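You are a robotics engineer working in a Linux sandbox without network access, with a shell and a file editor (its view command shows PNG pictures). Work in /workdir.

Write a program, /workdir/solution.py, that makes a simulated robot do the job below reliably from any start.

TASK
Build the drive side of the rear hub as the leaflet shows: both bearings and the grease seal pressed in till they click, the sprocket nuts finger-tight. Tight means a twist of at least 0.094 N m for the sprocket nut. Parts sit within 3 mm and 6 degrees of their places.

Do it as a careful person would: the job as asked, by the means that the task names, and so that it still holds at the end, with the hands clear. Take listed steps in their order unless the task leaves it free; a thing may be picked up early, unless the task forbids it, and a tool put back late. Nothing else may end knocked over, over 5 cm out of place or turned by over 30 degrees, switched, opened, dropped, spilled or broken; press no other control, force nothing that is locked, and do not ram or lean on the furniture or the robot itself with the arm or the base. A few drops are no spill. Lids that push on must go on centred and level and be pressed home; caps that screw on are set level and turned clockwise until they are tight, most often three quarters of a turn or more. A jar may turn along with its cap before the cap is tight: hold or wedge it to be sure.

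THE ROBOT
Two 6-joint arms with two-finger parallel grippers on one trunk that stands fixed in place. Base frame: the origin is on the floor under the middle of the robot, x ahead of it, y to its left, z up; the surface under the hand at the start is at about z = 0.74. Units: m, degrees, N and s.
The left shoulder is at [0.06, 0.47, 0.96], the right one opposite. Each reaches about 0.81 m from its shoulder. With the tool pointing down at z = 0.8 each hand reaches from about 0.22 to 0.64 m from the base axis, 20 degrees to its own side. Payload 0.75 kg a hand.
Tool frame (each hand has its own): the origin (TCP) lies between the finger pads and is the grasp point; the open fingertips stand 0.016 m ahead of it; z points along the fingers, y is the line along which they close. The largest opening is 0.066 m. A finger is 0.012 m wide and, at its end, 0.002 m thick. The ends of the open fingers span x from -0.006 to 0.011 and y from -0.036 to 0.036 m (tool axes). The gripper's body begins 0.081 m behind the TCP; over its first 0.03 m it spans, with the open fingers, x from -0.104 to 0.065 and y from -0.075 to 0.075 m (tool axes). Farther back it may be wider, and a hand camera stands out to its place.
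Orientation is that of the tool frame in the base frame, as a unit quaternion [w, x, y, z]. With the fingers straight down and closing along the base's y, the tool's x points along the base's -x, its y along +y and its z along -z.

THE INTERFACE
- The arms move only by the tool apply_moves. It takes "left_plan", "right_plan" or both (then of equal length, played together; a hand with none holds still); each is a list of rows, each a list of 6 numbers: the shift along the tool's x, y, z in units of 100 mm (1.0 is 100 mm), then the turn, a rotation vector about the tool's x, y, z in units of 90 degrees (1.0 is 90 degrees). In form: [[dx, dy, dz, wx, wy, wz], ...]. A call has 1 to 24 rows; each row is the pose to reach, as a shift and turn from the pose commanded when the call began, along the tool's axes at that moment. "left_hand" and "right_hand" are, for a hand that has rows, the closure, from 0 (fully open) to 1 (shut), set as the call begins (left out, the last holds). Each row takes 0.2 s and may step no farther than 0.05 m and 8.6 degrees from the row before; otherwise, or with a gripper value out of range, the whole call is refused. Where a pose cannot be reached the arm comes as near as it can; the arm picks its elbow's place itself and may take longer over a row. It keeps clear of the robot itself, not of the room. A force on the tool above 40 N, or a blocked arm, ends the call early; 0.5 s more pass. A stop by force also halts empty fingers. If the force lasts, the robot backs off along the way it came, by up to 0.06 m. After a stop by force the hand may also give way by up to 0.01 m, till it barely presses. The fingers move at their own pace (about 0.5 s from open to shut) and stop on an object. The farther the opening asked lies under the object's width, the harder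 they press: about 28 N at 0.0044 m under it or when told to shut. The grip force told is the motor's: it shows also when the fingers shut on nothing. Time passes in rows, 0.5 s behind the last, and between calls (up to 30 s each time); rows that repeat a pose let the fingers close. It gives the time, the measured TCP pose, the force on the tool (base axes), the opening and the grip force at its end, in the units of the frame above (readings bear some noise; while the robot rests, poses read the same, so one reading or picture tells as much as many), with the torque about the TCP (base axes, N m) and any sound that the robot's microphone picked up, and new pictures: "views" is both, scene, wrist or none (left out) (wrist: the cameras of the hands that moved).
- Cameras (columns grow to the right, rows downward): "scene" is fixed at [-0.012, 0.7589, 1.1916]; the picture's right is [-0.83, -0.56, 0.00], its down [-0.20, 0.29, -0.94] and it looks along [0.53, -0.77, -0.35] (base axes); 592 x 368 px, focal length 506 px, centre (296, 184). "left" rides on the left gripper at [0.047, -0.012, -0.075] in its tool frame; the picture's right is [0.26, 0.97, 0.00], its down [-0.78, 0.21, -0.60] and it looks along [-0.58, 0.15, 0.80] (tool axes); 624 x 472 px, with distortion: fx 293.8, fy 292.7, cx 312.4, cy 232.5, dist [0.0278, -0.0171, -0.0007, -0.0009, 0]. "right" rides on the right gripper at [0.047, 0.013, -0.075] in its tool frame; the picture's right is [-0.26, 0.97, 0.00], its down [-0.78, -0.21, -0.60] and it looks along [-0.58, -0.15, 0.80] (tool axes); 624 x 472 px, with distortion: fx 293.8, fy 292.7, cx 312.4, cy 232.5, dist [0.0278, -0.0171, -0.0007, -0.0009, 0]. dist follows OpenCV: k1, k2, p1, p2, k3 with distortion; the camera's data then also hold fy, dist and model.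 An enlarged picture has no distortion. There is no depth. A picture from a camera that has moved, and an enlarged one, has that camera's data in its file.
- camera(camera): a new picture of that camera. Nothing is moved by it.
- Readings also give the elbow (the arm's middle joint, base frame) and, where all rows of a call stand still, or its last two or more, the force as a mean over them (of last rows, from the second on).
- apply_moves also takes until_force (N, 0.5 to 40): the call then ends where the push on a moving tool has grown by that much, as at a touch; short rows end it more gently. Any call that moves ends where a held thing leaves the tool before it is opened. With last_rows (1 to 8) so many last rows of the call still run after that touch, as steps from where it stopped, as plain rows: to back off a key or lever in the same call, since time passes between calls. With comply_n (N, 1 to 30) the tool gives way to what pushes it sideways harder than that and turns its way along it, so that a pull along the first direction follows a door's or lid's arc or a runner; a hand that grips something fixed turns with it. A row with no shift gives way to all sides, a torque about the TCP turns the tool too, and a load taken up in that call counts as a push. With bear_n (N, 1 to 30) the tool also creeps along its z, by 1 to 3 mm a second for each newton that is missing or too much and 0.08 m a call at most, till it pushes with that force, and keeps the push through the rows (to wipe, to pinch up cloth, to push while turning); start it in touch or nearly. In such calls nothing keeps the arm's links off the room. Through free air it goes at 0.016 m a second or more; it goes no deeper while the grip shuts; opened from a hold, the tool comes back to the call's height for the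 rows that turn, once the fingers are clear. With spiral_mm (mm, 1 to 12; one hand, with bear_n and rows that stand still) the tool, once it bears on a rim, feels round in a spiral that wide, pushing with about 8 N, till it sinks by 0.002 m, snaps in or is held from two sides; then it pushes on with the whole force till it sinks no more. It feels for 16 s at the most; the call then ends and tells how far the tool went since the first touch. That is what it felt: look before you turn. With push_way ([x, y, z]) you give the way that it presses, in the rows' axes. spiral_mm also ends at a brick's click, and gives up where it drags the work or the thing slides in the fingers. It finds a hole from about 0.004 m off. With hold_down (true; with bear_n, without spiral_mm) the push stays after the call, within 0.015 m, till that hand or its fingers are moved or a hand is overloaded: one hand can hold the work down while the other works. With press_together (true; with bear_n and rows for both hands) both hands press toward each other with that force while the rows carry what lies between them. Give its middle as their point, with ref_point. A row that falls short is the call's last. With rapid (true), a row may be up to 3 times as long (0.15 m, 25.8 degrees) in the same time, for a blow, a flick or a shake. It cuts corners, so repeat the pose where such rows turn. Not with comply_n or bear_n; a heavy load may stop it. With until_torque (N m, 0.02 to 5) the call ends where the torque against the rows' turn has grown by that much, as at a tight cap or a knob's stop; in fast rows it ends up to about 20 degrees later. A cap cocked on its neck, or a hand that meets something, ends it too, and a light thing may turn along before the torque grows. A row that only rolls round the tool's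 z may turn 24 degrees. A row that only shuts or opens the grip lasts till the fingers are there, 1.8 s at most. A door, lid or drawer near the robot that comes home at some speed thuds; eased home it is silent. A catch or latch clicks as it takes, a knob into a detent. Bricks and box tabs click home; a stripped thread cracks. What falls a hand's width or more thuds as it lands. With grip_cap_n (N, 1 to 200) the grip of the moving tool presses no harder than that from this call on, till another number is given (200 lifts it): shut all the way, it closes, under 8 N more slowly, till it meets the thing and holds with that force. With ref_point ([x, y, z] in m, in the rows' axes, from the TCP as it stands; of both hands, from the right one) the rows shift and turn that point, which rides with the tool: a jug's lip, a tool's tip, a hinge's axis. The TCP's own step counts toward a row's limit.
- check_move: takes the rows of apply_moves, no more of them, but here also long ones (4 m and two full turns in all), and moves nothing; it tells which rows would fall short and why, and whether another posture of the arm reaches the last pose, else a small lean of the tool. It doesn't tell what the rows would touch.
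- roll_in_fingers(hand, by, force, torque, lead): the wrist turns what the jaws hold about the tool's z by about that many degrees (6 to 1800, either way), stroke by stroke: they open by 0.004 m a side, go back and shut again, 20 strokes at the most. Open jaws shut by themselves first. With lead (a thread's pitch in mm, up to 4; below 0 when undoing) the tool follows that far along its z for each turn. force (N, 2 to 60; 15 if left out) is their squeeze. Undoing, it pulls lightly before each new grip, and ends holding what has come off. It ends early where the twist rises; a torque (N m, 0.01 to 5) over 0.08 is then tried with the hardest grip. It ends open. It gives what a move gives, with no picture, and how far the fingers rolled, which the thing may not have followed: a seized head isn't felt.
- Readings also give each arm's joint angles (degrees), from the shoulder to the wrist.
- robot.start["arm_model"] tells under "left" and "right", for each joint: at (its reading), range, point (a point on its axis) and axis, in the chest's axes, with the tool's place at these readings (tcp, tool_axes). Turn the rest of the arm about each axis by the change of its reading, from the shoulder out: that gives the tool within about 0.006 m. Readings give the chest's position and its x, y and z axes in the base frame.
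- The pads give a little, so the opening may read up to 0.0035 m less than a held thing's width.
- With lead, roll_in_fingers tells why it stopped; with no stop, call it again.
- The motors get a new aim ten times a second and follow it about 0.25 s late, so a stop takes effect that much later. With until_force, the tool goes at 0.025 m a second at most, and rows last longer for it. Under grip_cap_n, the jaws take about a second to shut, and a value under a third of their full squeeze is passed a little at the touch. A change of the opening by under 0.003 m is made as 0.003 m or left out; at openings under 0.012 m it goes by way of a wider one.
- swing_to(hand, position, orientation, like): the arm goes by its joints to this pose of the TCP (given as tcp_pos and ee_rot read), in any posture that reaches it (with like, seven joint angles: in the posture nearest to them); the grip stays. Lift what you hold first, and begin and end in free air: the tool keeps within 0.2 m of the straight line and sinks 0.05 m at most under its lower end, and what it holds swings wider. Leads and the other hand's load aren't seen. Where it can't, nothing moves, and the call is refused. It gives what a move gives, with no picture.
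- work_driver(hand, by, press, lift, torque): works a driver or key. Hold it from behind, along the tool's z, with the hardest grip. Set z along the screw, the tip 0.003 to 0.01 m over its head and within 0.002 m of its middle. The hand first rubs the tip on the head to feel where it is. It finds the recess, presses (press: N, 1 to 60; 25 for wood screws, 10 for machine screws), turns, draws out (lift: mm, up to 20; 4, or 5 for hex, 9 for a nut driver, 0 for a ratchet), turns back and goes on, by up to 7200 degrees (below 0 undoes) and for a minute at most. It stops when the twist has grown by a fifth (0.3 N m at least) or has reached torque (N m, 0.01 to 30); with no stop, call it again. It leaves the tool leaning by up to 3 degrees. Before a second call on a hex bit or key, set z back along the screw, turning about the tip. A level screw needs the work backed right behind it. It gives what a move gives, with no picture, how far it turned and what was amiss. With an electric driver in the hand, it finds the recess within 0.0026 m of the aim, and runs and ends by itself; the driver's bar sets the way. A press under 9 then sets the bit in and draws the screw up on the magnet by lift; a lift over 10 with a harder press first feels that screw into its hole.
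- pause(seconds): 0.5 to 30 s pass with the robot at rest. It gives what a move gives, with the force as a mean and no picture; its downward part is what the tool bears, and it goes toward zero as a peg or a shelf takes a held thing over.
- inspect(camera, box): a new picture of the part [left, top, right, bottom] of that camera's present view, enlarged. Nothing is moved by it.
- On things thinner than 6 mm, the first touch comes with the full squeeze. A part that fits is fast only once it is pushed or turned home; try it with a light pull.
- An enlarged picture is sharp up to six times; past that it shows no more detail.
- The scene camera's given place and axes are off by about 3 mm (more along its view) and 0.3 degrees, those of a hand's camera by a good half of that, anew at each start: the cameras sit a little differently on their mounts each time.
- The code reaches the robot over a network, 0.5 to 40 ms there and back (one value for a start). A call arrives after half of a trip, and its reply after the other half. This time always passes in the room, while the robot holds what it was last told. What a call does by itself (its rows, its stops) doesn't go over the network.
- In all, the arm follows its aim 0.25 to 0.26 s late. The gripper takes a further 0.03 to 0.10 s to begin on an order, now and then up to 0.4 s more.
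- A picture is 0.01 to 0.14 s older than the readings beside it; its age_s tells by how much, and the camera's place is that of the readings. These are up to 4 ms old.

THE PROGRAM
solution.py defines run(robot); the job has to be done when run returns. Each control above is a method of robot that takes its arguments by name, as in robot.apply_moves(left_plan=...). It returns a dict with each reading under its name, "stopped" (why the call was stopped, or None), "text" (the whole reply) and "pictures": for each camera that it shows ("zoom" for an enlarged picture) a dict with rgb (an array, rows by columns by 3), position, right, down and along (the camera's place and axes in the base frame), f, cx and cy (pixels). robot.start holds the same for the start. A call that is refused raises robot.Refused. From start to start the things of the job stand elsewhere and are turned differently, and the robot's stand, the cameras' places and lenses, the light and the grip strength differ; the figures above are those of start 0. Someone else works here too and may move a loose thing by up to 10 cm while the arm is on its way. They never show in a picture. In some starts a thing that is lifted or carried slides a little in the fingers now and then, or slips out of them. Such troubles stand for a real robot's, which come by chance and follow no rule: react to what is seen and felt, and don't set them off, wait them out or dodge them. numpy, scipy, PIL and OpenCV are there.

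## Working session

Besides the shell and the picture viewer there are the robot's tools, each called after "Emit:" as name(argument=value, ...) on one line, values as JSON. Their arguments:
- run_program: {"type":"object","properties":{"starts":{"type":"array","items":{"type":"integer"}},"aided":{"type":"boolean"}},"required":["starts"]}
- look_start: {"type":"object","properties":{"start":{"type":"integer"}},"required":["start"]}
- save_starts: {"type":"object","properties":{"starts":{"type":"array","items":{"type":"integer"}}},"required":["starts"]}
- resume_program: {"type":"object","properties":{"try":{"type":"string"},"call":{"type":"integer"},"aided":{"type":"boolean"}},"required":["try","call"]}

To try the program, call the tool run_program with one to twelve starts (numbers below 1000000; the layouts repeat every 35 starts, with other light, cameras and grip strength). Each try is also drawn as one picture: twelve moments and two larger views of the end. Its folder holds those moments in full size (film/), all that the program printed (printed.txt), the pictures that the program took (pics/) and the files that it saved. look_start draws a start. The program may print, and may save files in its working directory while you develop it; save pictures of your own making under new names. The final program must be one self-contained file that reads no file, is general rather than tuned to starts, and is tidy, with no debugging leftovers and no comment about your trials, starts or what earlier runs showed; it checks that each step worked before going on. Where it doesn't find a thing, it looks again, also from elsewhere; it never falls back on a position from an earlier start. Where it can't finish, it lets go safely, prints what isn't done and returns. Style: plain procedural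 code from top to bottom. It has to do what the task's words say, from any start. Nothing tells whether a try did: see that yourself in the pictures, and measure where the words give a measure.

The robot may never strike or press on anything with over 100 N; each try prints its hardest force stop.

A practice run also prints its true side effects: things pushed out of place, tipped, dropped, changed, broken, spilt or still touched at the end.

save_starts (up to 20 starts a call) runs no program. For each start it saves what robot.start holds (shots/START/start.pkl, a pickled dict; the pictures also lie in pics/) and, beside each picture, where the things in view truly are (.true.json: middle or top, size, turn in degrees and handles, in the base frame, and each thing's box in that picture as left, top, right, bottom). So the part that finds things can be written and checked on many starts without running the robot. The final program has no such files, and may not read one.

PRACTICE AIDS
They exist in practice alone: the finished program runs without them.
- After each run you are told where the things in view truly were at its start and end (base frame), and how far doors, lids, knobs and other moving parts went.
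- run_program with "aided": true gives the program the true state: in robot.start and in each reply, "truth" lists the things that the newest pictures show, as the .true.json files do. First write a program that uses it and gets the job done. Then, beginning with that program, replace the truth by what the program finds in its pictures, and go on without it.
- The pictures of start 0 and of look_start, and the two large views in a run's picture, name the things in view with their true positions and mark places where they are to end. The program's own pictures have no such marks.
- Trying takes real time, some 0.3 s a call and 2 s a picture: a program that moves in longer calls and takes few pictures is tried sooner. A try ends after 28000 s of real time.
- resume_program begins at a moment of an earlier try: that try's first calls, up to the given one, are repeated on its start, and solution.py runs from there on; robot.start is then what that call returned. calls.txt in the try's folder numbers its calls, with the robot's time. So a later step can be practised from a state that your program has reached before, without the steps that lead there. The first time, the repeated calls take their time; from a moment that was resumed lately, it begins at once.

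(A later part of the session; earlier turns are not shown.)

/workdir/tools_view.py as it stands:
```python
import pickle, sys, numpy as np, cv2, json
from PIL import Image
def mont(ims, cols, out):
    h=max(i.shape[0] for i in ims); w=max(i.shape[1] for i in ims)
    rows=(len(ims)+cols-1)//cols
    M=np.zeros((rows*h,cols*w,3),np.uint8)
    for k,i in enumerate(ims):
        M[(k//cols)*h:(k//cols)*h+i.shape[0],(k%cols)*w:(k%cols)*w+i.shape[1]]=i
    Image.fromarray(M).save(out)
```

```bash
cd /workdir; cat src/85_nuts.py src/30_hand_shape.py dev/seq.py dev/xl.py dev/ed.py dev/m.py dev/pl1.py
```

```text
# ---------------------------------------------------------------- turning nuts
# The studs lie too far off for an upright tool, so the hand leans, and swings about the stud stroke by stroke.

STEP = 5 * DEG
FACE = 60 * DEG
NUT_OPENING = 21 * MM
PITCH = 1.25 * MM
THREAD = 7.7 * MM
TIGHT = 0.094


def plan_strokes(nut, foot):
    """The best arm and grip for turning a nut that ends with its foot at a point, and the bearings of the grip
    from which and to which it swings."""
    grips, _, costs = map(np.array, zip(*pinches(13, (3.5, 5.5), (4, 8), tilts=range(0, 55, 3))))
    bearings = np.arange(0, -2 * math.pi, -STEP)
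    tools = np.array([pose_of(foot, spin(2, bearing)) for bearing in bearings]) @ grips[:, None]
    choices = []
    for arm in cell.arms:
        cost, joints = posture_cost(arm, tools, 13 * MM) + costs[:, None], joints_for(arm.true, tools)
        fair = np.isfinite(cost)
        room = room_for(arm, joints[fair], hand_cloud(NUT_OPENING), obstacles(nut), 2.5 * MM) if fair.any() else 0
        cost[fair] += np.where(room > 0.5 * MM, 2.5 - room / MM, np.inf)
        onward = np.where(np.abs(np.roll(joints, -1, 1) - joints).max(-1) < 4 * STEP, np.roll(cost, -1, 1), np.inf)
        for count in range(1, 13):
            cost = np.maximum(cost, np.roll(onward, 1 - count, 1))
            number, first = np.unravel_index(cost.argmin(), cost.shape)
            choices.append((cost[number, first] + 24 / count - (count == 12), arm, grips[number],
                            bearings[first], bearings[first] - STEP * count))
    cost, *plan = min(choices, key=lambda choice: choice[0])
    return plan if np.isfinite(cost) else None


def see_nut(arm, nut, foot):
    """Measure how a nut stands on its stud. Tells whether it is there."""
    view = look(arm, foot + UP * 8 * MM, 20 * MM)
    poses = [pose_of(foot + UP * rise * MM, spin(2, yaw * DEG)) for rise in (0, 3, 6, 9) for yaw in range(0, 60, 15)]
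    firm = firmness(np.array([1.5, 1.5, 3]) * MM, np.array([1, 1, 10]) * DEG)
    found = best_fit(view, KINDS["nut"].solids, poses, lambda _: firm, obstacles(nut), view.focal[0] * 0.025)
    if found.share > 0.6:
        nut.pose = found.pose
    print('   nut', round(found.share, 2), np.round((found.pose[:3, 3] - foot) / MM, 1), round(bearing_of(found.pose[:3, 0]) / DEG % 60))  #D
    return found.share > 0.6


def screw_down(nut, base, stud):
    """Turn a nut down its stud until the shut jaws slip round it. Tells whether it ended low and tight."""
    plan = plan_strokes(nut, carry(base.pose, stud))
    if plan is None:
        return False
    arm, grasp, first, last = plan
    anchor, at = inverse(grasp)[:3, 3], first
    print('== screw', arm.hand, round(first / DEG % 360), round((first - last) / DEG), 'tilt', round(angle_between(grasp[:3, 2], -UP) / DEG), 'cam', round(grasp[2, 0], 1))  #D

    def tool_for(bearing, rise=0.0):
        """The carrier has some play; aiming a little toward the stud's proper place keeps it in the middle."""
        proper = base.pose[:3, 3] + 50 * MM * heading(round(bearing_of(nut.pose[:3, 3]) / (90 * DEG)) * 90 * DEG)
        pull = np.clip(proper - nut.pose[:3, 3], -0.8 * MM, 0.8 * MM) * [1, 1, 0]
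        return pose_of(nut.pose[:3, 3] + pull + UP * rise, spin(2, bearing)) @ grasp

    def seen():
        return see_nut(arm, nut, carry(base.pose, stud))

    def height():
        return nut.pose[2, 3] - carry(base.pose, stud)[2]

    def flats():
        return bearing_of(nut.pose[:3, 0])

    def twist():
        return arm.wrench[5] + np.cross((tool_of(arm) - nut.pose)[:3, 3], arm.wrench[:3])[2]

    def swing(end, gap, push=0.0):
        nonlocal at
        bearings, at = np.linspace(at, end, 1 + math.ceil(abs(end - at) / (7.6 * DEG))), end
        follow(arm, [within_reach(arm, tool_for(bearing)) for bearing in bearings], gap > 0,
               bearing_load(arm, anchor, push), **open_to(arm, gap))

    def stroke(start, end):
        swing(start, NUT_OPENING)
        settle(arm, tool_for(start), anchor, 1.6 * MM, 1.4 * MM, tries=3)
        swing(end, 0.0, 1.5 * (height() > 6 * MM))
        nut.pose = shifted(nut.pose, -UP * np.clip(height(), 0, PITCH * (start - end) / (2 * math.pi)))

    def holds_fast():
        before, end = flats(), max(last, min(first - 12 * DEG, last + (flats() - 25 * DEG - last) % FACE))
        start = min(first, end + 25 * DEG)
        stroke(start, end)
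        wound = twist()
        grip(arm, NUT_OPENING)
        print('   twist', round(wound - twist(), 2), round((start - end) / DEG))  #D
        return seen() and abs(wrapped(flats() - before, FACE)) < 0.3 * (start - end) and wound - twist() > TIGHT

    take_turn(arm)
    travel(arm, within_reach(arm, tool_for(first, 30 * MM)), **open_to(arm, WIDEST))
    register(arm, base, carry(base.pose, stud))
    if not seen():
        return False
    grip(arm, NUT_OPENING)
    slide(arm, tool_for(first), pace=5 * MM)
    tight = False
    for _ in range(14):
        start = min(first, last + STEP + (flats() - last - STEP) % FACE)
        for _ in range(math.ceil(np.clip(height() / PITCH + 0.2, 0.3, 0.99) * 2 * math.pi / (first - last))):
            stroke(start, last)
            start = first
        grip(arm, NUT_OPENING)
        if not seen():
            break
        tight = height() < 1 * MM and holds_fast()
        if tight:
            break
    slide(arm, tool_for(at, 45 * MM), pace=7 * MM)
    grip(arm, WIDEST)
    return tight


# Cross-sections of a finger in the tool's frame: z, least x, most x, inner y, outer y (from the finger's tip).
FINGER = np.array([(16, -3.5, 8.5, 0, 2), (0, -8, 12, 1, 8.5), (-20, -14.5, 16, 3, 16.5), (-36, -20, 20, 4.5, 23),
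                   (-43, -23, 26, 5.2, 25), (-52, -25, 28, 6, 26), (-72, -22, 22, 4, 25)]) * MM


def finger_sections(gap):
    """The corners of those cross-sections, by finger, section and corner."""
    return np.array([[[(x, side * (gap / 2 + y), z) for x in (x0, x1) for y in (y0, y1)]
                      for z, x0, x1, y0, y1 in FINGER] for side in (-1, 1)])


def mask_fingers(view, tool, gap):
    margin = 2 * round(view.focal[0] * 0.008) + 1
    for finger in pixels_of(view, carry(tool, finger_sections(gap))):
        for near, far in zip(finger, finger[1:]):
            hull = cv2.convexHull(np.round(np.clip(np.vstack([near, far]), -9000, 9000)).astype(np.int32))
            cv2.fillConvexPoly(view.blind, hull, 1)
            cv2.polylines(view.blind, [hull], True, 1, margin)


def hand_balls():
    """Balls (x, y, z, radius) that fill one finger, measured from its tip's inner face, and the hand's body."""
    finger = []
    for z in np.array([16, 13.5, 11, 8, 4, 0, -5, -10, -16, -22, -29, -36, -43, -52, -62, -72]) * MM:
        x0, x1, y0, y1 = (np.interp(-z, -FINGER[:, 0], column) for column in FINGER.T[1:])
        finger += [(x, y, z, max(0.0, -0.04 * z)) for x in np.linspace(x0, x1, 5) for y in (y0, y1)]
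    body = [(x, y, z, 13) for x in (-16, 16) for y in np.linspace(-67, 67, 9) for z in (-86, -102)]
    body += [(56, y, -85, 18) for y in (-13, 0, 13)]
    body += [(x, y, z, 14) for x, z in ((-58, -118), (-75, -113), (-92, -108), (-102, -121)) for y in (-14, 0, 14)]
    body += [(0, 0, z, 45) for z in (-135, -170, -205)]
    return np.array(finger), np.array(body) * MM


FINGER_BALLS, BODY_BALLS = hand_balls()


def hand_cloud(gap):
    """The balls of the whole hand, for one opening or an array of them."""
    finger = FINGER_BALLS + np.multiply.outer(gap, [[0, 0.5, 0, 0]])
    return np.concatenate([finger, finger * [1, -1, 1, 1], BODY_BALLS + 0 * finger[..., :1, :]], -2)
from tp import *
from dv import goals_for
import xl
def begin(robot,path,truthrun=None,n=None):
    restore(Counting(robot,0),path); cell.robot.n=n or cell.calls; trace(); prepare_grips(); LOG.settles=LOG.grips=False
    if truthrun:
        T,cell.H=pickle.load(open(f'/workdir/runs/{truthrun}/truth.pkl','rb')); cell.things=things_from_truth(T,cell.H)
    if not any(t.kind=='hub' for t in cell.things): cell.hub=SimpleNamespace(kind='hub',pose=ORIGIN,placed=True); cell.things.append(cell.hub)
def peek(arm,kind,r=.07):
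    LOG.n+=1; save_view(dv.look(arm,UP*.09,r),f'f{LOG.n:03d}'); print(f'  f{LOG.n:03d} now',truth_now(kind,cell.H))
def steps(a,b):
    for k in range(a,b):
        s=SEATS[k]; t0=time.time(); ok=dv.fit_part(s)
        print('DONE' if ok else 'FAILED',s.kind,[t for t in truth_now(s.kind,cell.H) if abs(t[0][0])<60 and abs(t[0][1])<60],f'{time.time()-t0:.0f}s'); checkpoint(f's{k}')
        if not ok: return False
    return True
def scene_zoom(point,name,half=50):
    v=view_of(cell.robot.start['pictures']['scene']) if 'scene' in cell.robot.start.get('pictures',{}) else getattr(LOG,'scene',None) or view_of(cell.robot.camera(camera='scene')['pictures']['scene'])
    LOG.scene=v; u=pixels_of(v,point+cell.H); w,h=half,half*368/592
    Image.fromarray(np.asarray(cell.robot.inspect(camera='scene',box=[round(u[0]-w),round(u[1]-h),round(u[0]+w),round(u[1]+h)])['pictures']['zoom']['rgb'])).save(name+'.png')
def side_view(arm,point,name,r=.03):
    save_view(dv.look(arm,point,r),name)
def watch_grips(kind,r=.035):
    g0=dv.grip
    def grip(arm,gap,*a):
        def pk(tag):
            c=carry(tool_of(arm),TIP); LOG.n+=1; save_view(dv.look(arm,c,r),f'g{LOG.n:03d}'); scene_zoom(c,f'h{LOG.n:03d}')
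            print(tag,LOG.n,r1(arm.gap),truth_now(kind,cell.H),r1(c))
        if gap==0: pk('open')
        g0(arm,gap,*a)
        if gap==0: pk('shut')
    dv.grip=grip
def watch(robot):
    """wrap the job's steps with reports and checkpoints"""
    fp,ts,fa=dv.fit_part,dv.take_stock,dv.find_again; T0=time.time(); cell.k=getattr(cell,'k',0)
    def clock(): return f"sim {cell.robot.last.get('time_s',0):.0f} real {time.time()-T0:.0f} call {cell.robot.n}"
    def fit_part(s):
        ok=fp(s); print('DONE' if ok else 'FAILED',s.kind,clock(),flush=True); cell.k+=1; cell.calls=cell.robot.n; save_cell(f's{cell.k-1}'); return ok
    def take_stock():
        ok=ts(); print('STOCK',ok,'missing',missing(),clock())
        print(' | '.join(f'{t.kind} {np.round(middle_of(t.kind,t.pose)/MM).astype(int).tolist()} t{angle_between(t.pose[:3,2],UP)/DEG:.0f} {t.share:.2f}' for t in cell.things[1:]),flush=True)
        cell.calls=cell.robot.n; save_cell('stock'); return ok
    def find_again(t):
        old=list(cell.things); fa(t)
        print('   refound',[f'{x.kind} {r1(middle_of(x.kind,x.pose))} t{angle_between(x.pose[:3,2],UP)/DEG:.0f} {x.share:.2f}' for x in cell.things if not any(x is o for o in old)],clock(),flush=True)
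    dv.fit_part,dv.take_stock,dv.find_again=fit_part,take_stock,find_again
def full(robot,seats=None):
    r=Counting(robot); trace(); LOG.settles=LOG.grips=False; LOG.callers={'see_resting','see_held','register','see_placed'}; watch(r)
    if seats is not None: dv.SEATS=seats
    dv.run(r)
def resume(robot,path,a,b):
    begin(robot,path); cell.failures=getattr(cell,'failures',[]); LOG.callers={'see_resting','see_held','register','see_placed'}; cell.k=a; watch(cell.robot)
    for s in SEATS[a:b]:
        if not dv.fit_part(s): break
"""exploration helpers on top of src"""
from dv import *
import dv
NAMES={'distance tube':'tube','hub bearing':'hub bearing','cush rubber':'rubber','sealing ring':'O-ring','flanged sleeve':'sleeve','sprocket carrier':'carrier','carrier bearing':'carrier bearing','grease seal':'seal','axle collar':'collar','rear sprocket':'sprocket','sprocket nut':'nut','bearing driver':'driver'}
U6=np.r_[[MM]*3,[DEG]*3]
def save_view(view,name,**extra):
    Image.fromarray(view.rgb).save(name+'.png')
    pickle.dump(dict(pose=view.pose,focal=view.focal,centre=view.centre,lens=view.lens,tool=view.tool,gap=view.gap,hand=view.arm.hand,joints=view.joints,mount=view.arm.mount,told=view.arm.told_mount,**extra),open(name+'.pkl','wb'))
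def report():
    for a in cell.arms:
        if a.sightings:
            M=np.array([step_between(ORIGIN,tool_of(a,j)@a.mount@s) for j,s,f in a.sightings])
            print(a.hand,len(M),'res',np.round(M.std(0)/U6,2))
def hub_truth(truth):
    return np.r_[np.array([t for t in truth if t['name']=='sealing ring'][0]['centre'][:2])-[.07,.3],.749]
def save_cell(name):
    r=cell.robot; del cell.robot
    pickle.dump(vars(cell),open(name+'.cell','wb')); cell.robot=r
class Counting:
    def __init__(s,robot,n=0): s.r=robot; s.n=n; s.start=robot.start; s.Refused=robot.Refused; s.last=robot.start
    def __getattr__(s,k):
        f=getattr(s.r,k)
        def g(**a):
            s.n+=1; r=f(**a)
            if 'truth' in r or 'time_s' in r and 'truth' not in s.last: s.last=r
            extra=[l for l in r.get('text','').split('\n') if not any(l.startswith(p) for p in ('time_s','left_','right_','left joints','right joints','chest','picture','zoom','camera','stops so far'))and l.strip()]
            if (extra or r.get('stopped')) and k not in('inspect','camera'): print('  !!',s.n,k,r.get('stopped') or ' | '.join(extra)[:160])
            return r
        return g
def restore(robot,path):
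    vars(cell).update(pickle.load(open('/workdir/runs/'+path+'.cell','rb'))); cell.robot=robot
    if not hasattr(cell,'clicks'): cell.clicks=0
    if not hasattr(cell,'mishaps'): cell.mishaps=[]
    for a in cell.arms: a.read_mount=None
# ---- tracing of the src functions
LOG=SimpleNamespace(n=0,fits=True,t0=time.time(),draw=True)
def r1(v,u=MM): return np.round(np.asarray(v)/u,1).tolist()
def trace():
    look0,fit0,settle0,grip0=dv.look,dv.fit,dv.settle,dv.grip
    def fit(views,solids,pose,firm,*a,**k):
        f=fit0(views,solids,pose,firm,*a,**k); nm=[n for n,K in KINDS.items() if K.solids is solids]; nm=nm[0] if nm else 'hub'
        if LOG.fits and sys._getframe(1).f_code.co_name in LOG.callers:
            LOG.n+=1; d=step_between(pose,f.pose); v=views
            (print if LOG.loud else LOG.quiet)(f'  f{LOG.n:03d} {sys._getframe(1).f_code.co_name} {nm} share {f.share:.2f} n{f.count} d {r1(d[:3])} {r1(d[3:],DEG)}')
            if LOG.draw:
                Image.fromarray(overlay(v,[(solids,f.pose,a[0] if a else ())],dot=1)).save(f'f{LOG.n:03d}.png'); save_view(v,f'v{LOG.n:03d}',kind=nm,guess=pose,found=f.pose)
        return f
    def settle(arm,goal,point=(0,0,.012),*a,**k):
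        n=cell.robot.n; m0=miss_of(arm,goal,point); ok=settle0(arm,goal,point,*a,**k); m=miss_of(arm,goal,point)
        if LOG.settles: print(f'  settle {r1(m0[:3])} -> {r1(m[:3])} {r1(m[3:],DEG)} in {cell.robot.n-n}',ok)
        return ok
    def grip(arm,gap,*a,**k):
        r=grip0(arm,gap,*a,**k)
        if LOG.grips: print(f'  grip {gap/MM:.1f} -> {arm.gap/MM:.1f}')
        return r
    dv.fit,dv.settle,dv.grip=fit,settle,grip; globals().update(fit=fit,settle=settle,grip=grip)
LOG.callers={'see_resting','see_held','register','run','see_placed','<listcomp>','best_fit'}; LOG.settles=LOG.grips=True; LOG.loud=False; LOG.quiet=lambda s: open('fits.txt','a').write(s+'\n')
def truth_now(name,H):
    return [(r1(np.array(t['centre'])-H),t['tilt'],t['yaw']) for t in cell.robot.last['truth'] if NAMES.get(t['name'])==name]
def checkpoint(name):
    cell.calls=cell.robot.n; save_cell(name); print('CHECKPOINT',name,cell.robot.n)
def sub(f,a,b):
    f=f if '/' in f or f.startswith('solution') else __import__('glob').glob(f'/workdir/src/{f}_*.py')[0]
    s=open(f).read(); assert s.count(a)==1,(f,a,s.count(a)); open(f,'w').write(s.replace(a,b))
import sys; sys.path.insert(0,'/workdir/dev')
from dv import *
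run,w,cols=sys.argv[1],int(sys.argv[2]),int(sys.argv[3])
fs=[f for p in sys.argv[4:] for f in sorted(glob.glob(f'/workdir/runs/{run}/{p}.png'))]
ims=[]
for f in fs:
    i=np.array(Image.open(f).convert('RGB')); i=cv2.resize((255*(i/255.)**0.8).astype(np.uint8),(w,w*i.shape[0]//i.shape[1]),interpolation=cv2.INTER_AREA)
    cv2.putText(i,os.path.basename(f)[:-4],(3,12),0,0.4,(255,255,0),1); ims.append(i)
mont(ims,cols,'/workdir/pics/m.png'); print(len(ims))
from seq import *
from dv import *
import multiprocessing as mp
def one(s):
    prepare_grips(); vars(cell).update(pickle.load(open(RUNS[s]+'/cal.cell','rb'))); cell.failures=[]; cell.things=pickle.load(open(f'found{s}.pkl','rb')); out=[]; t0=time.time()
    for a in cell.arms: a.held=None
    for seat in SEATS:
        for it in range(5):
            ch=next_move(seat)
            L=[t for t in cell.things if t.kind==seat.kind and not t.placed]
            if ch is None:
                out.append(f'NONE {seat.kind} '+str([(np.round(t.pose[:3,3]/MM).tolist(),round(angle_between(t.pose[:3,2],UP)/DEG)) for t in L]))
                if L: L[0].placed=True; L[0].pose=base_of(seat).pose@places_for(seat)[0]
                break
            th,(side,g,a,b)=ch; K=KINDS[th.kind]; ta=a.cost[side,:,g].argmin(); tb=b.cost[side,:,g].argmin(); A=a.pose@K.turns[ta]@K.grips[g]; B=b.pose@K.turns[tb]@K.grips[g]
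            t=round(angle_between(th.pose[:3,2],UP)/DEG); c=a.cost[side,ta,g]+b.cost[side,tb,g]; wo=way_out(th)
            if b.place is None or 10<t<170 or c>7 or wo.any(): out.append(f"{th.kind} t{t}>{'seat' if b.place is not None else 'tray t%d'%round(angle_between(b.pose[:3,2],UP)/DEG)} {HANDS[side][0]} c{c:.1f} tilt{angle_between(A[:3,2],-UP)/DEG:.0f}/{angle_between(B[:3,2],-UP)/DEG:.0f} w{K.widths[g]/MM:.0f}"+(f' out{r1(wo)}' if wo.any() else ''))
            if b.place is None:
                th.pose=b.pose
                if th.kind=='rubber' and 20<angle_between(b.pose[:3,2],UP)/DEG<50: th.pose=rested(K,spin(2,bearing_of(b.pose[:3,1])-90*DEG),b.pose[:3,3])
            else:
                th.pose=base_of(seat).pose@b.place; th.placed=True
                if th.kind=='nut':
                    p=plan_strokes(th,th.pose[:3,3]-UP*THREAD)
                    if p is None or p[2]-p[3]<50*DEG: out.append('strokes '+(str(round((p[2]-p[3])/DEG)) if p else 'NONE'))
                break
    print(s,f'{time.time()-t0:.0f}s',' | '.join(out),flush=True)
if __name__=='__main__': mp.Pool(2).map(one,[int(a) for a in sys.argv[1:]] or sorted(RUNS),1)
```

```bash
cd /workdir; cat src/72_finding.py; cat dev/dv.py
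```

```text
# ---------------------------------------------------------------- finding the loose parts

# Per paint: weights on the logarithms of red, green and blue that make it stand out, by how much it has to, and
# the parts that it may belong to.
PAINTS = {"red": ((1, -1, 0), 0.17, ("hub bearing", "seal")),
          "yellow": ((0.5, 0.5, -1), 0.3, ("nut", "sleeve", "driver")),
          "blue": ((-1, 0, 1), 0.16, ("carrier bearing", "collar")),
          "green": ((-1, 1, 0), 0.12, ("O-ring",)),
          "dark": ((-1 / 3,) * 3, 0.22, ("rubber", "tube", "collar")),
          "bright": ((1 / 3,) * 3, 0.2, ("collar",))}
# The angles about their y axis by which parts may have fallen over.
FALLS = {"tube": (90,), "collar": (90,), "sleeve": (106, 180), "nut": (90, 180), "rubber": (-90, -180)}
# The large parts show as circles: radius, height, and whether the edges there run along the circle or across it.
CIRCLES = {"sprocket": ((27.7, 14, 1), (68.5, 14, -1)), "carrier": ((62.5, 21, 1), (26.9, 38.4, 1), (20.2, 38.7, 1))}
PATCHES = [np.array([x, y, 0]) for k, y in enumerate((-0.36, -0.175, 0, 0.175, 0.35))
           for x in (-0.175, -0.025, 0.125)[::1 - 2 * (k % 2)]]


def tints_of(view, pixels):
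    return np.log(sample(view.rgb, pixels).astype(np.float32) + 8)


def blobs_in(view, centre, reach, keenness):
    """Small patches of colour within reach of a point on the tray, as (paint, place), strongest first."""
    steps = np.arange(-reach - 50 * MM, reach + 50 * MM, MM)
    ground = centre + np.stack(np.meshgrid(steps, steps, [0], indexing="ij"), -1)[:, :, 0]
    pixels = pixels_of(view, ground)
    tints, seen = cv2.GaussianBlur(tints_of(view, pixels), (0, 0), 0.8), in_sight(view, pixels)
    wanted = seen & (np.abs(ground - centre).max(-1) < reach) & (ground[..., 0] > TABLE_EDGE - 10 * MM)
    wanted &= (ground[..., 0] < 185 * MM) | (keenness > 1)
    blobs = []
    for paint, (weights, least, _) in PAINTS.items():
        tint = tints @ np.float32(weights)
        plain = np.max([cv2.morphologyEx(tint, cv2.MORPH_OPEN, np.ones(size)) for size in ((47, 47), (1, 95), (95, 1))], 0)
        strength = cv2.GaussianBlur((tint - plain) * seen, (0, 0), 3.5) * keenness / least
        peaks = wanted & (strength > 1) & (strength == cv2.dilate(strength, np.ones((21, 21))))
        blobs += [(value, paint, place) for value, place in zip(strength[peaks], ground[peaks])]
    return [blob[1:] for blob in sorted(blobs, key=lambda blob: -blob[0])]


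def circles_in(view, name, centre, reach):
    """The free place within reach of a point that best shows the circles of a large part, and how well."""
    steps, radial = np.arange(-reach, reach, 3 * MM), spin(2, np.arange(0, 360, 11.25) * DEG)[:, :, 0]
    places, scores = centre + np.stack(np.meshgrid(steps, steps, [0]), -1).reshape(-1, 3), 0.0
    for radius, height, sign in CIRCLES[name]:
        points = places[:, None] + (radius * radial + height * UP) * MM
        pixels, normals = drawn(view, points, np.cross(UP, radial), ORIGIN)
        scores += sign * agreement(view, pixels, normals, 2).mean(1) / len(CIRCLES[name])
    order = np.argsort(-scores)[:300]
    best = order[covered(obstacles()[1:], places[order] + UP * 30 * MM, view.pose[:3, 3]).argmin()]
    return places[best], scores[best]


def covered(bodies, points, eye):
    """Which points an eye cannot see for these bodies."""
    return np.any([hidden_by(solids, carry(inverse(pose), points), carry(inverse(pose), eye))
                   for solids, pose in bodies], 0)


def has_its_paint(view, name, pose):
    """Whether a part that lay so would stand out from its surroundings in its own colour."""
    kind, middle, eye = KINDS[name], middle_of(name, pose), view.pose[:3, 3]
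    paints = [paint for paint, (_, _, names) in PAINTS.items() if name in names]
    if not paints:
        return True
    steps = np.linspace(-1, 1, 40) * (kind.reach + 4 * MM)
    points = middle + np.stack(np.meshgrid(steps, steps, [0.0]), -1).reshape(-1, 3) @ view.pose[:3, :3].T
    points = points[in_sight(view, pixels_of(view, points)) & ~covered(obstacles()[1:], points, eye)]
    own = covered([(kind.solids, pose)], 2 * points - eye, eye)
    if own.sum() < 20 or own.all():
        return False
    weights, least, _ = PAINTS[paints[-1]]
    tints = tints_of(view, pixels_of(view, points))
    if paints == ["dark"] and np.ptp(np.median(tints[own], 0)) > 0.4:
        return False
    steel = name in ("hub bearing", "carrier bearing", "collar")
    contrast = np.quantile(tints[own] @ weights, 0.75 if steel else 0.4) - np.median(tints[~own] @ weights)
    return contrast > (-0.1 if name == "collar" else least)


def ground_under(points):
    """The height of the table, the tray or the work under each point; their very edges don't count."""
    ground = floor_under(points, -1.5 * MM)
    for solids, pose in [(TRAY + PROPS, ORIGIN)] + [(KINDS[thing.kind].solids, thing.pose) for thing in cell.things
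                                                    if thing.placed]:
        for solid in solids:
            hull = carry(pose, solid.points)[:, :2]
            near = np.flatnonzero(np.all((points[:, :2] > hull.min(0)) & (points[:, :2] < hull.max(0)), 1))
            if len(near):
                above = carry(inverse(pose), points[near] * [1, 1, 0] + UP)
                ground[near] = np.maximum(ground[near], 1 - first_hit(solid, above, np.tile(-pose[2, :3], (len(near), 1))))
    return ground


def grounded(view, name, pose):
    """Slide a part along the line of sight to where it rests on what is under it."""
    ray = middle_of(name, pose) - view.pose[:3, 3]
    points = carry(pose, KINDS[name].skin)
    points = points[:, None] + np.array([[1, 1, 0], [-1, -1, 0], [1, -1, 0], [-1, 1, 0]]) * MM
    gaps = points[:, 0, 2] - ground_under(points.reshape(-1, 3)).reshape(-1, 4).min(1)
    return shifted(pose, -ray / ray[2] * gaps.min())


def lying(name, fall):
    """The rotation of a part that has fallen over by so many degrees; a nut falls on one of its flats."""
    return spin(1, fall * DEG) @ spin(2, 30 * DEG * (name == "nut"))


def lies_of(name, fine):
    """The rotations in which a part can lie on a flat top, for each side that it can lie on."""
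    kind = KINDS[name]
    upright = spin(2, np.arange(0, 360 / kind.folds, fine) * DEG if kind.folds else [0.0])
    anyhow = spin(2, np.arange(0, 180 if kind.flips else 360, fine) * DEG)
    return [upright] + [(upright if abs(fall) == 180 else anyhow) @ lying(name, fall) for fall in FALLS.get(name, ())]


def leans_at(name, place):
    """The rotations in which a part can lean over a step in the ground at a place."""
    around = spin(2, np.arange(0, 360, 15) * DEG)[:, :, 0]
    heights = ground_under(place + around * (KINDS[name].reach + 4 * MM))
    if name in CIRCLES or np.ptp(heights) < 3 * MM:
        return []
    axis = unit(np.cross(heights @ around, UP))
    return [[turn(axis * lean * DEG) @ upright for upright in lies_of(name, 15)[0] for lean in (15, 27, 40)]]


def recognise(view, name, place, doubt):
    """The best fit of a part that rests at the height of a place, its middle within `doubt` of the sight line to it."""
    kind, screens, eye = KINDS[name], obstacles(), view.pose[:3, 3]
    scale = view.focal[0] / np.linalg.norm(place - eye)

    def best_of(rotations, tilt):
        poses = []
        for rotation in rotations:
            height = -((kind.skin - UP * kind.height / 2) @ rotation[2]).min()
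            middle = on_level(view, pixels_of(view, place), place[2] + height)[0]
            poses.append(pose_of(middle, rotation) @ pose_of(-UP * kind.height / 2))

        def firm_for(pose):
            return firmness(np.array([8, 8, 4]) * MM, np.array([tilt, tilt, 12]) * DEG,
                            pivot=middle_of(name, pose) - pose[:3, 3])
        return best_fit(view, kind.solids, poses, firm_for, screens, doubt * scale, 3, 50 if doubt > 0.5 * kind.reach else 120)

    fine, tilt = (3, 3) if name in CIRCLES else (10, 1)
    found = best_of(lies_of(name, fine)[0], tilt)
    for rotations, tilt in [(lies, 1) for lies in lies_of(name, fine)[1:]] + [(leans, 10) for leans in leans_at(name, place)]:
        if found.share < 0.93:
            other = best_of(rotations, tilt)
            found = other if other.evidence > found.evidence + 0.015 * tilt * abs(found.evidence) else found
    found.kind, found.pose, found.placed = name, grounded(view, name, found.pose), False
    if found.count < 40 or not has_its_paint(view, name, found.pose):
        found.share, found.evidence = 0.0, -1.0
    return found


def overlaps(thing, others):
    """Whether a part would take up the room of one of some others."""
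    points = carry(thing.pose, KINDS[thing.kind].skin)
    return any(np.linalg.norm(middle_of(thing.kind, thing.pose) - middle_of(other.kind, other.pose)) < 8 * MM
               or min(distance_to(solid, carry(inverse(other.pose), points)).min()
                      for solid in KINDS[other.kind].solids) < -3 * MM for other in others)


def missing():
    """The kinds of which not every part is known."""
    return [name for name in KINDS if sum(thing.kind == name for thing in cell.things) < {"rubber": 4, "nut": 4}.get(name, 1)]


def sight_onto(view, place):
    """Where the line of sight to a place meets the table, the tray or a known thing, and whether it is a thing."""
    eye = view.pose[:3, 3]
    way = on_level(view, pixels_of(view, place), floor_under(place))[0] - eye
    hits = [first_hit(solid, carry(inverse(pose), eye[None]), (way @ pose[:3, :3])[None])[0]
            for solids, pose in obstacles() for solid in solids]
    return eye + way * min(1.0, *hits), min(hits[len(TRAY + PROPS):]) < 1


def search_large(arm, centre):
    """Look round a point for the sprocket and the carrier, and from close by at what may be them."""
    view = look(arm)
    for name in sorted(set(CIRCLES) & set(missing())):
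        place, score = circles_in(view, name, centre, 0.18)
        if score > 0.18 and look_down_on(arm, place, 0.26):
            close = look(arm, place + UP * 15 * MM, 0.095)
            place = circles_in(close, name, place, 0.02)[0]
            adopt(recognise(close, name, grounded(close, name, pose_of(place))[:3, 3], 4 * MM), 0.6)


def identify(arm, rough, names=()):
    """Tell from an enlarged picture what lies where a part was roughly found, and how."""
    middle, kind = middle_of(rough.kind, rough.pose), KINDS[rough.kind]
    view = look(arm, middle, kind.reach + 12 * MM)
    under = on_level(view, pixels_of(view, middle), carry(rough.pose, kind.skin)[:, 2].min())[0]
    rivals = [name for name in KINDS if name in names or 0.7 < KINDS[name].reach / kind.reach < 1.4]
    return max((recognise(view, name, under, 0.4 * kind.reach) for name in rivals), key=lambda each: each.evidence)


def search_patch(arm, centre, hopes, keenness):
    """Add to the hopes what looks like a missing small part round a point. A keen search also looks on top of things."""
    view = look(arm, centre, 0.125)
    for paint, place in blobs_in(view, centre, 0.1, keenness):
        names, likely = PAINTS[paint][2], [hope for hope in hopes if hope.share > 0.75]
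        place, on_thing = sight_onto(view, place)
        if on_thing and keenness == 1 or likely and covered([(KINDS[hope.kind].solids, hope.pose) for hope in likely],
                                                            place[None], view.pose[:3, 3])[0]:
            continue
        fits = [recognise(view, name, place, 0.9 * KINDS[name].reach) for name in names if name in missing()]
        rough = max(fits, key=lambda found: found.evidence, default=None)
        if rough and rough.share > 0.45 and not overlaps(rough, cell.things + likely):
            found = identify(arm, rough, names)
            if not adopt(found, 0.88) and found.share > 0.55:
                hopes.append(found)


def adopt(found, least):
    """Take a fit for a missing part if it is good enough and there is room for it. Tells whether it was taken."""
    good = found.share > least and found.kind in missing() and not overlaps(found, cell.things)
    if good:
        cell.things.append(found)
    return good


def arm_for(place):
    return min(cell.arms, key=lambda arm: np.linalg.norm(arm.true.shoulder - place) + 0.08 * arm.parked)


def search(names, places, keenness, slant=0.0):
    """Look round these places in turn until no part of these kinds is missing. What is left in doubt is then looked
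    at from close by."""
    hopes = []
    for centre in places:
        wanted, arm = set(missing()) & set(names), arm_for(centre)
        if wanted & set(CIRCLES) and look_down_on(arm, centre, 0.3, slant):
            search_large(arm, centre)
        if wanted - set(CIRCLES) and look_down_on(arm, centre, 0.3, slant):
            search_patch(arm, centre, hopes, keenness)
    for hope in sorted(hopes, key=lambda each: -each.share):
        if hope.kind in missing() and not overlaps(hope, cell.things):
            middle = middle_of(hope.kind, hope.pose)
            arm = arm_for(middle)
            close = identify(arm, hope) if look_down_on(arm, middle, 0.18, 20 * DEG) else hope
            print('   doubt', hope.kind, round(hope.share, 2), np.round(middle / MM), '->', close.kind, round(close.share, 2), np.round(middle_of(close.kind, close.pose) / MM))  #D
            adopt(close if close.share > hope.share - 0.1 else hope, 0.62 if close.share > 0.5 else 0.8)


def search_again(names, near):
    """Look for missing parts of these kinds from some places outward, and then once more from other sides."""
    patches = sorted(PATCHES, key=lambda patch: np.linalg.norm(patch - near[0]))
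    for places in ([place * [1, 1, 0] for place in near], patches[:4], patches[4:]):
        search(names, places, 1.2)
    search(names, [patch + np.array([20, 50, 0]) * MM for patch in patches], 1.7, 25 * DEG)


def find_again(thing):
    """Forget where a part was, and look for it there and wherever it may have left the hand."""
    near, cell.mishaps = [middle_of(thing.kind, thing.pose)] + cell.mishaps[:2], []
    cell.things = [other for other in cell.things if other is not thing]
    search_again([thing.kind], near)
"""dev helpers: load the src modules into one namespace, draw overlays"""
import sys, glob, pickle, os, time, json
sys.path.insert(0,'/workdir'); sys.path.insert(0,'/workdir/dev')
from PIL import Image
from tools_view import mont
for _f in sorted(glob.glob('/workdir/src/*.py')):
    exec(compile(open(_f).read(),_f,'exec'),globals())
np.set_printoptions(precision=4, suppress=True, linewidth=200, legacy='1.25')
def loadv(path):
    d=pickle.load(open(path+'.pkl','rb')); p=dict(d['pic']); p['rgb']=np.array(Image.open(path+'.png').convert('RGB'))
    v=view_of(p); v.state=d['state']; v.truth=d.get('truth'); return v
def overlay(view,items,scale=1,crop=None,gamma=0.8,dot=2):
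    im=(255*(view.rgb/255.)**gamma).astype(np.uint8)
    o=np.zeros(2)
    if crop is not None:
        x0,y0,x1,y1=[int(c) for c in crop]; im=cv2.getRectSubPix(im,(x1-x0,y1-y0),((x0+x1-1)/2,(y0+y1-1)/2)); o=np.array([x0,y0])
    im=cv2.resize(im,None,fx=scale,fy=scale,interpolation=cv2.INTER_CUBIC)
    cols=[(255,0,0),(0,255,0),(0,255,255),(255,0,255),(255,255,0)]
    for k,it in enumerate(items):
        pts,tan=outline(view,it[0],it[1],it[2] if len(it)>2 else (),most=3000)
        for u in pixels_of(view,carry(it[1],pts)):
            x,y=(u-o+0.5)*scale-0.5
            if 0<=x<im.shape[1]-1 and 0<=y<im.shape[0]-1: im[int(round(y)):int(round(y))+dot,int(round(x)):int(round(x))+dot]=cols[k%5]
    return im
def tcp_of(state,hand):
    q=state[hand+'_ee_rot']; return pose_of(state[hand+'_tcp_pos'],Rotation.from_quat([q[1],q[2],q[3],q[0]]).as_matrix())
def loadw(path,mask=True):
    d=pickle.load(open(path+'.pkl','rb')); rgb=np.array(Image.open(path+'.png').convert('RGB'))
    v=view_of(dict(rgb=rgb,right=[1,0,0],down=[0,1,0],along=[0,0,1],position=[0,0,0],f=1,cx=0,cy=0))
    for k,x in d.items(): setattr(v,k,x)
    if mask: mask_fingers(v,v.tool,v.gap)
    return v
def truth_of(start):
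    T={}
    for c in ('scene','left','right'):
        for t in json.load(open(f'/workdir/shots/{start}/pics/000_{c}.true.json'))['things']: T[(t['name'],)+tuple(t['centre'])]=t
    return list(T.values())
```

```bash
cd /workdir; ls runs/058*/ | head -30; grep -n "see_held O-ring\|see_resting O-ring" runs/058_start1/fits.txt | head -30; grep -n -A25 "== O-ring" runs/058_start1/printed.txt | head -60
```

```text
runs/058_start1/:
calls.txt
f001.png
f002.png
f003.png
f004.png
f005.png
f006.png
f007.png
f008.png
f009.png
f010.png
f011.png
f012.png
f013.png
f014.png
f015.png
f016.png
f017.png
f018.png
f019.png
f020.png
f021.png
f022.png
f023.png
f024.png
f025.png
f026.png
f027.png
f028.png
53:  f053 see_resting O-ring share 0.99 n240 d [0.9, 1.0, 1.7] [0.0, 0.4, 0.0]
54:  f054 see_held O-ring share 0.58 n146 d [2.1, 1.2, 3.6] [-3.4, 4.4, -1.0]
55:  f055 see_held O-ring share 0.52 n149 d [4.3, 0.3, 4.0] [-3.6, -0.8, 2.1]
56:  f056 see_held O-ring share 0.60 n141 d [0.1, 2.8, 5.8] [-2.0, 6.6, -2.9]
57:  f057 see_held O-ring share 0.32 n152 d [3.2, -1.1, -0.1] [-2.4, -1.4, 2.3]
58:  f058 see_held O-ring share 0.55 n141 d [-2.5, 2.2, 4.3] [-0.6, 11.1, -5.9]
59:  f059 see_held O-ring share 0.22 n146 d [1.0, -2.7, -3.2] [-1.4, -1.0, 2.5]
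60:  f060 see_held O-ring share 0.33 n134 d [-3.2, 1.8, 1.3] [1.6, 8.5, -4.8]
62:  f062 see_held O-ring share 0.85 n145 d [-0.0, -0.4, 1.6] [-5.4, -1.1, 0.3]
63:  f063 see_held O-ring share 0.98 n146 d [-0.1, -0.3, -0.3] [-0.6, -0.5, 0.3]
64:  f064 see_resting O-ring share 1.00 n211 d [-0.5, 0.2, 0.8] [0.1, -0.1, 0.1]
65:  f065 see_held O-ring share 0.97 n135 d [-0.7, 1.2, 2.4] [0.9, -2.1, 0.9]
67:  f067 see_held O-ring share 0.96 n135 d [0.1, -0.2, -0.4] [-0.8, -0.0, -0.1]
68:  f068 see_held O-ring share 0.96 n135 d [-0.1, 0.1, 0.5] [0.3, 0.2, -0.0]
69:  f069 see_resting O-ring share 0.98 n213 d [0.4, 0.1, 1.4] [-0.1, 0.0, -0.0]
70:  f070 see_held O-ring share 0.97 n136 d [-0.3, -0.2, 2.2] [1.4, -0.2, 0.1]
72:  f072 see_held O-ring share 0.96 n136 d [0.0, -0.1, -0.0] [-0.4, -0.3, -0.1]
73:  f073 see_held O-ring share 0.98 n135 d [-0.0, 0.1, 0.3] [0.3, 0.0, 0.0]
74:  f074 see_resting O-ring share 0.99 n218 d [0.4, 0.4, 1.8] [-0.1, 0.1, -0.1]
75:  f075 see_held O-ring share 0.47 n135 d [-0.4, -0.6, 3.0] [-1.0, -2.2, 0.5]
76:  f076 see_held O-ring share 0.49 n137 d [-0.7, -0.2, 0.8] [3.8, -0.5, 1.0]
77:  f077 see_held O-ring share 0.58 n131 d [0.3, -1.4, 4.3] [-6.9, -5.7, 0.6]
78:  f078 see_held O-ring share 0.35 n145 d [1.9, -3.1, -1.7] [-2.1, -3.6, 1.9]
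79:  f079 see_held O-ring share 0.42 n123 d [1.3, 0.9, 1.0] [-9.8, -8.8, 0.6]
80:  f080 see_held O-ring share 0.21 n151 d [1.2, -1.4, -2.3] [1.5, 1.3, -0.3]
81:  f081 see_held O-ring share 0.29 n126 d [1.5, -2.8, 1.6] [-5.0, -2.7, -0.0]
83:  f083 see_held O-ring share 0.62 n132 d [0.1, -0.3, 0.4] [-2.4, -2.1, -0.7]
84:  f084 see_held O-ring share 0.56 n136 d [0.7, 0.4, -1.2] [3.8, -3.0, 1.6]
85:  f085 see_held O-ring share 0.57 n128 d [-0.2, -0.1, 1.2] [-2.1, 0.1, -0.6]
86:  f086 see_held O-ring share 0.44 n146 d [2.1, -0.3, -9.3] [1.9, 1.6, 0.6]
38:== O-ring left [ 70. 299.  14.] t 0 -> [ 0.  0. 80.] t 0 cost 2.2 2.7 tilt 30 30 w 4.0 rise 6
39-   SET DOWN FAILED 3.5
40-   refound ['O-ring [73.8, 307.7, 14.4] t29 1.00'] sim 552 real 877 call 335
41:== O-ring left [ 74. 307.  13.] t 29 -> [ 0.  0. 80.] t 0 cost 0.2 1.6 tilt 18 20 w 4.0 rise 6
42-   SET DOWN FAILED 3.5
43-   refound ['O-ring [72.8, 309.3, 13.5] t29 1.00'] sim 590 real 924 call 364
44:== O-ring left [ 73. 309.  12.] t 29 -> [ 0.  0. 80.] t 0 cost 0.2 1.6 tilt 20 20 w 4.0 rise 6
45-   SET DOWN FAILED 3.5
46-   refound ['O-ring [74.1, 310.6, 13.0] t27 1.00'] sim 623 real 966 call 394
47:== O-ring left [ 74. 310.  12.] t 27 -> [ 0.  0. 80.] t 0 cost 0.2 1.6 tilt 18 20 w 4.0 rise 6
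48-   SET DOWN FAILED 3.2
49-  !! 421 apply_moves stopped in row 5 (left hand): the force on the tool passed its limit at 40 N (the readings are from after the stop); the commanded pose is now the measured one
50-   refound ['O-ring [76.8, 311.3, 19.1] t5 0.94'] sim 670 real 1038 call 432
51:== O-ring left [ 77. 311.  18.] t 5 -> [ 0.  0. 80.] t 0 cost 0.7 1.7 tilt 16 20 w 4.0 rise 6
52-   PICK FAILED 66.1 False
53-   refound ['O-ring [76.2, 310.9, 18.1] t4 0.92'] sim 679 real 1046 call 439
54:== O-ring left [ 76. 311.  17.] t 4 -> [ 0.  0. 80.] t 0 cost 0.7 1.7 tilt 16 20 w 4.0 rise 6
55-   PICK FAILED 66.1 False
56-   refound ['O-ring [76.0, 311.8, 12.4] t26 0.99'] sim 685 real 1052 call 444
57:== O-ring left [ 76. 311.  11.] t 26 -> [ 0.  0. 80.] t 0 cost 0.2 1.7 tilt 14 20 w 4.0 rise 6
58-   PICK FAILED 3.2 True
59-   doubt O-ring 0.71 [ 77. 313.  14.] -> O-ring 0.91 [ 77. 315.  12.]
60-   refound ['O-ring [76.7, 314.9, 12.4] t26 0.91'] sim 725 real 1110 call 480
61:== O-ring left [ 76. 314.  11.] t 26 -> [ 0.  0. 80.] t 0 cost 0.2 1.8 tilt 12 20 w 4.0 rise 6
62-   SET DOWN FAILED 3.5
63-   doubt O-ring 0.71 [ 79. 313.  14.] -> O-ring 0.99 [ 78. 315.  12.]
64-   refound ['O-ring [78.0, 315.0, 11.9] t25 0.99'] sim 774 real 1165 call 515
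65:== O-ring left [ 78. 314.  11.] t 25 -> [ 0.  0. 80.] t 0 cost 0.2 1.8 tilt 12 20 w 4.0 rise 6
66-   SET DOWN FAILED 3.2
67-   doubt O-ring 0.7 [ 75. 311.  14.] -> O-ring 0.85 [ 78. 310.  13.]
68-   refound ['O-ring [78.2, 310.2, 13.0] t27 0.85'] sim 822 real 1246 call 556
69:== O-ring left [ 78. 310.  12.] t 27 -> [ 0.  0. 80.] t 0 cost 0.2 1.8 tilt 12 20 w 4.0 rise 6
70-   SET DOWN FAILED 3.5
71-   doubt O-ring 0.66 [ 80. 311.  13.] -> tube 0.0 [ 79. 303.  23.]
72-   doubt O-ring 0.65 [ 80. 311.  13.] -> O-ring 0.77 [ 82. 309.  13.]
73-   refound ['O-ring [82.1, 309.4, 12.9] t25 0.77'] sim 870 real 1306 call 597
74-FAILED O-ring sim 870 real 1306 call 597
75-Not done: O-ring, sleeve, carrier, carrier bearing, seal, collar, sprocket, nut, nut, nut, nut
```

```bash
cd /workdir; cut -c1-210 runs/058_start9/printed.txt | sed -n '3,200p' | grep -v "^   doubt" | head -120
```

```text
STOCK True missing [] sim 245 real 453 call 125
carrier [45, -185, 20] t0 0.92 | sprocket [-108, -270, 13] t0 0.87 | seal [18, -325, 4] t1 1.00 | carrier bearing [79, -315, 6] t0 0.93 | nut [-160, -108, 5] t0 0.89 | collar [-173, 57, 10] t0 0.94 | nut [-179,
== tube left [ 59. 250.   0.] t 0 -> [ 0.  0. 26.] t 0 cost 0.2 3.2 tilt 15 15 w 19.5 rise 26
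   in [-0.4  0.3  0.9] [-0.2  0.1 -6.1] 6.0
   rise 25.6 24.5
   seen tube 0.93 152 [ 0.8  0.4  2.   0.4 -0.9  0. ]
DONE tube sim 302 real 520 call 155
== hub bearing left [103. 178.   0.] t 0 -> [ 0.  0. 74.] t 0 cost 0.2 1.3 tilt 18 18 w 37.00000000000001 rise 10
   in [0.8 0.8 0. ] [ 0.1  0.1 -3.5] 6.0
   in [ 0.1 -0.2  0.7] [ 0.3 -0.1 -4.8] 6.0
   rise 10.6 8.5
   seen hub bearing 0.98 334 [ 0.1  0.1  1.6  0.1 -0.2 -0. ]
   pressed 28 [ 1.1 -5.2 -0.6  0.7 -1.5 -1.1]
   seen hub bearing 0.99 359 [-0.1  0.   1.6  0.1 -0.3 -0. ]
  !! 222 apply_moves heard: snap
   pressed 24 [ 2.1 -0.4  0.8  0.7 -1.4 -0.5]
   seen hub bearing 0.99 351 [ 0.   0.1  0.5 -0.  -0.1  0. ]
DONE hub bearing sim 393 real 642 call 227
== rubber left [ 36. 139.   0.] t 0 -> [-44.  -0.  61.] t 0 cost 0.3 2.0 tilt 27 27 w 27.5 rise 14
   in [-0.6  0.1 -1.7] [-0.7  1.3 -6.4] 6.0
   rise 11.6 12.5
   seen rubber 0.94 346 [-0.2  0.8  0.7 -0.  -0.3  0.5]
DONE rubber sim 433 real 694 call 255
== rubber left [-35. 275.   0.] t 0 -> [ 0. 44. 61.] t 0 cost 0.3 2.0 tilt 27 27 w 27.5 rise 14
   in [-0.5  0.6 -0.3] [-1.8  1.3 -6. ] 6.0
   rise 14.4 12.5
   seen rubber 0.92 379 [ 0.4 -0.6  0.9  0.2 -0.1  1.2]
DONE rubber sim 470 real 740 call 282
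== rubber left [-35. 213.   0.] t 0 -> [44.  0. 74.] t 8 cost 0.8 2.4 tilt 30 31 w 27.5 rise 2
   in [ 0.5 -0.9  0.4] [-1.   1.4 -8.8] 6.0
   rise 2.9 0.5
   seen rubber 0.94 329 [ 0.4  0.5  0.7 -0.  -0.   0.1]
DONE rubber sim 506 real 782 call 308
== rubber left [-204.  285.    5.] t 90 -> [-149.   -3.    8.] t 38 cost 0.2 5.2 tilt 12 53 w 19.0 rise 0
   refound ['rubber [-151.1, -3.9, 10.0] t0 0.99'] sim 542 real 823 call 332
== rubber left [-151.   -4.    0.] t 0 -> [ -0. -44.  61.] t 0 cost 0.3 2.1 tilt 27 27 w 27.5 rise 14
   in [ 1.  -0.3 -0.3] [-1.7 -0.2 -7.5] 6.0
   rise 13.2 12.5
   seen rubber 0.91 348 [-0.2  0.1  1.   0.2  0.2  0.3]
DONE rubber sim 585 real 870 call 358
== O-ring left [ 71. 300.  14.] t 0 -> [ 0.  0. 80.] t 0 cost 1.7 1.8 tilt 20 20 w 4.0 rise 6
   SET DOWN FAILED 3.5
  !! 385 apply_moves stopped in row 1 (left hand): the force on the tool passed its limit at 40 N (the readings are from after the stop); the commanded pose is now the measured one
  !! 386 apply_moves stopped in row 8 (left hand): the force on the tool passed its limit at 40 N (the readings are from after the stop); the commanded pose is now the measured one
   refound ['O-ring [71.5, 295.2, 17.6] t0 1.00'] sim 629 real 931 call 393
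== O-ring left [ 72. 295.  16.] t 0 -> [ 0.  0. 80.] t 0 cost 1.0 1.6 tilt 20 20 w 4.0 rise 6
   PICK FAILED 11.7 False
   refound ['O-ring [73.2, 293.7, 17.4] t0 0.97'] sim 651 real 968 call 409
== O-ring left [ 73. 294.  16.] t 0 -> [ 0.  0. 80.] t 0 cost 1.4 1.6 tilt 20 20 w 4.0 rise 6
   PICK FAILED 0.0 True
  !! 441 apply_moves heard: thud
   refound ['O-ring [-13.6, 151.9, 1.6] t0 1.00'] sim 696 real 1021 call 443
== O-ring left [-14. 152.   0.] t 0 -> [ 0.  0. 80.] t 0 cost 0.9 2.4 tilt 45 45 w 4.0 rise 8
   in [ 1.7 -0.6 -0.5] [-0.1 -0.8 -2.1] 1.5
   rise 5.9 6.5
   seen O-ring 0.98 109 [ 0.3  0.2  0.9 -1.   3.3 -0. ]
   pressed 7 [-0.7  1.8 -1.8  0.2  0.5  0.8]
   seen O-ring 0.99 87 [ 0.  -0.  -0.4 -0.2  0.1 -0. ]
DONE O-ring sim 770 real 1113 call 497
== sleeve left [-67. 336.   0.] t 0 -> [ 0.  0. 86.] t 0 cost 0.2 0.2 tilt 15 15 w 16.6 rise 0
   in [-0.5  0.4  1. ] [-1.5  1.  -0.5] 6.0
   in [ 0.4  0.2 -0.2] [-0.6  0.3 -4.7] 6.0
   rise 0.3 -1.5
   seen sleeve 0.97 215 [0.2 0.1 0.3 0.  0.1 0. ]
DONE sleeve sim 822 real 1185 call 539
== carrier right [  45. -185.    0.] t 0 -> [ 0.  0. 69.] t 0 cost 1.7 3.5 tilt 57 57 w 53.8 rise 0
  !! 552 apply_moves stopped in row 4 (right hand): the force on the tool passed its limit at 40 N (the readings are from after the stop); the commanded pose is now the measured one
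   SET DOWN FAILED 53.4
  !! 564 apply_moves stopped in row 6 (right hand): the force on the tool passed its limit at 40 N (the readings are from after the stop); the commanded pose is now the measured one
  !! 567 apply_moves stopped in row 16 (right hand): the held thing left the tool; the commanded pose is now the measured one
  !! 568 apply_moves stopped in row 8 (right hand): the arm was blocked; the commanded pose is now the measured one
   refound ['carrier [10.6, -202.7, 20.2] t0 0.92'] sim 894 real 1295 call 585
== carrier right [  10. -203.    0.] t 0 -> [ 0.  0. 69.] t 0 cost 2.6 4.0 tilt 51 51 w 53.8 rise 0
   in [0.6 0.  2.6] [-2.1 -2.2 -8.7] 6.0
   rise 1.8 -1.5
   seen carrier 0.75 421 [-0.4  0.4  0.3 -0.   0.  -0.2]
DONE carrier sim 949 real 1382 call 629
== carrier bearing right [  79. -315.    0.] t 0 -> [-0.  0. 89.] t 0 cost 2.0 4.4 tilt 51 51 w 40.00000000000001 rise 16
  !! 642 apply_moves stopped in row 1 (right hand): the held thing left the tool; the commanded pose is now the measured one
   SET DOWN FAILED 0.0
   refound ['carrier bearing [82.9, -314.3, 6.2] t1 0.92'] sim 991 real 1425 call 657
== carrier bearing right [  83. -314.    0.] t 1 -> [-0.  0. 89.] t 0 cost 0.9 5.2 tilt 45 45 w 40.00000000000001 rise 16
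   in [ 2.2 -0.7  4.4] [-0.6 -2.  -2.2] 4.2
   in [-0.  -1.1  0.4] [ 0.  -0.8 -3.5] 4.2
   rise 15.2 14.5
   seen carrier bearing 0.98 330 [-0.3  0.1  1.8 -0.1  0.1  0. ]
  !! 714 apply_moves heard: snap
   pressed 24 [ 1.4 -0.3  0.7  0.8 -1.  -0.4]
   seen carrier bearing 0.96 388 [-0.   0.1  0.6  0.3 -0.1 -0. ]
DONE carrier bearing sim 1066 real 1538 call 719
== seal right [  18. -325.    0.] t 1 -> [-131.  -72.    0.] t 0 cost 0.2 0.2 tilt 15 15 w 40.0 rise 0
  !! 737 apply_moves stopped in row 15 (right hand): the held thing left the tool; the commanded pose is now the measured one
Traceback (most recent call last):
  File "solution.py", line 3, in run
    def run(robot): full(robot)
                    ~~~~^^^^^^^
  File "/workdir/dev/seq.py", line 50, in full
    dv.run(r)
    ~~~~~~^^^
  File "/workdir/src/90_job.py", line 140, in run
    while left and fit_part(left[0]):
                   ~~~~~~~~^^^^^^^^^
  File "/workdir/dev/seq.py", line 38, in fit_part
    ok=fp(s); print('DONE' if ok else 'FAILED',s.kind,clock(),flush=True); cell.k+=1; cell.calls=cell.robot.n; save_cell(f's{cell.k-1}'); return ok
  File "/workdir/src/90_job.py", line 111, in fit_part
    elif move_part(choice[0], seat, choice[1]):
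         ~~~~~~~~~^^^^^^^^^^^^^^^^^^^^^^^^^^^^
  File "/workdir/src/90_job.py", line 88, in move_part
    put_on_tray(arm, goal @ grasp)
    ~~~~~~~~~~~^^^^^^^^^^^^^^^^^^^
  File "/workdir/src/80_handling.py", line 172, in put_on_tray
    see_held(arm)
    ~~~~~~~~^^^^^
  File "/workdir/src/80_handling.py", line 37, in see_held
    found = fit(view, kind.solids, pose @ squash, firm, search=view.focal[0] * 0.035, reaches=(12, 7, 4, 3))
  File "/workdir/dev/xl.py", line 41, in fit
```

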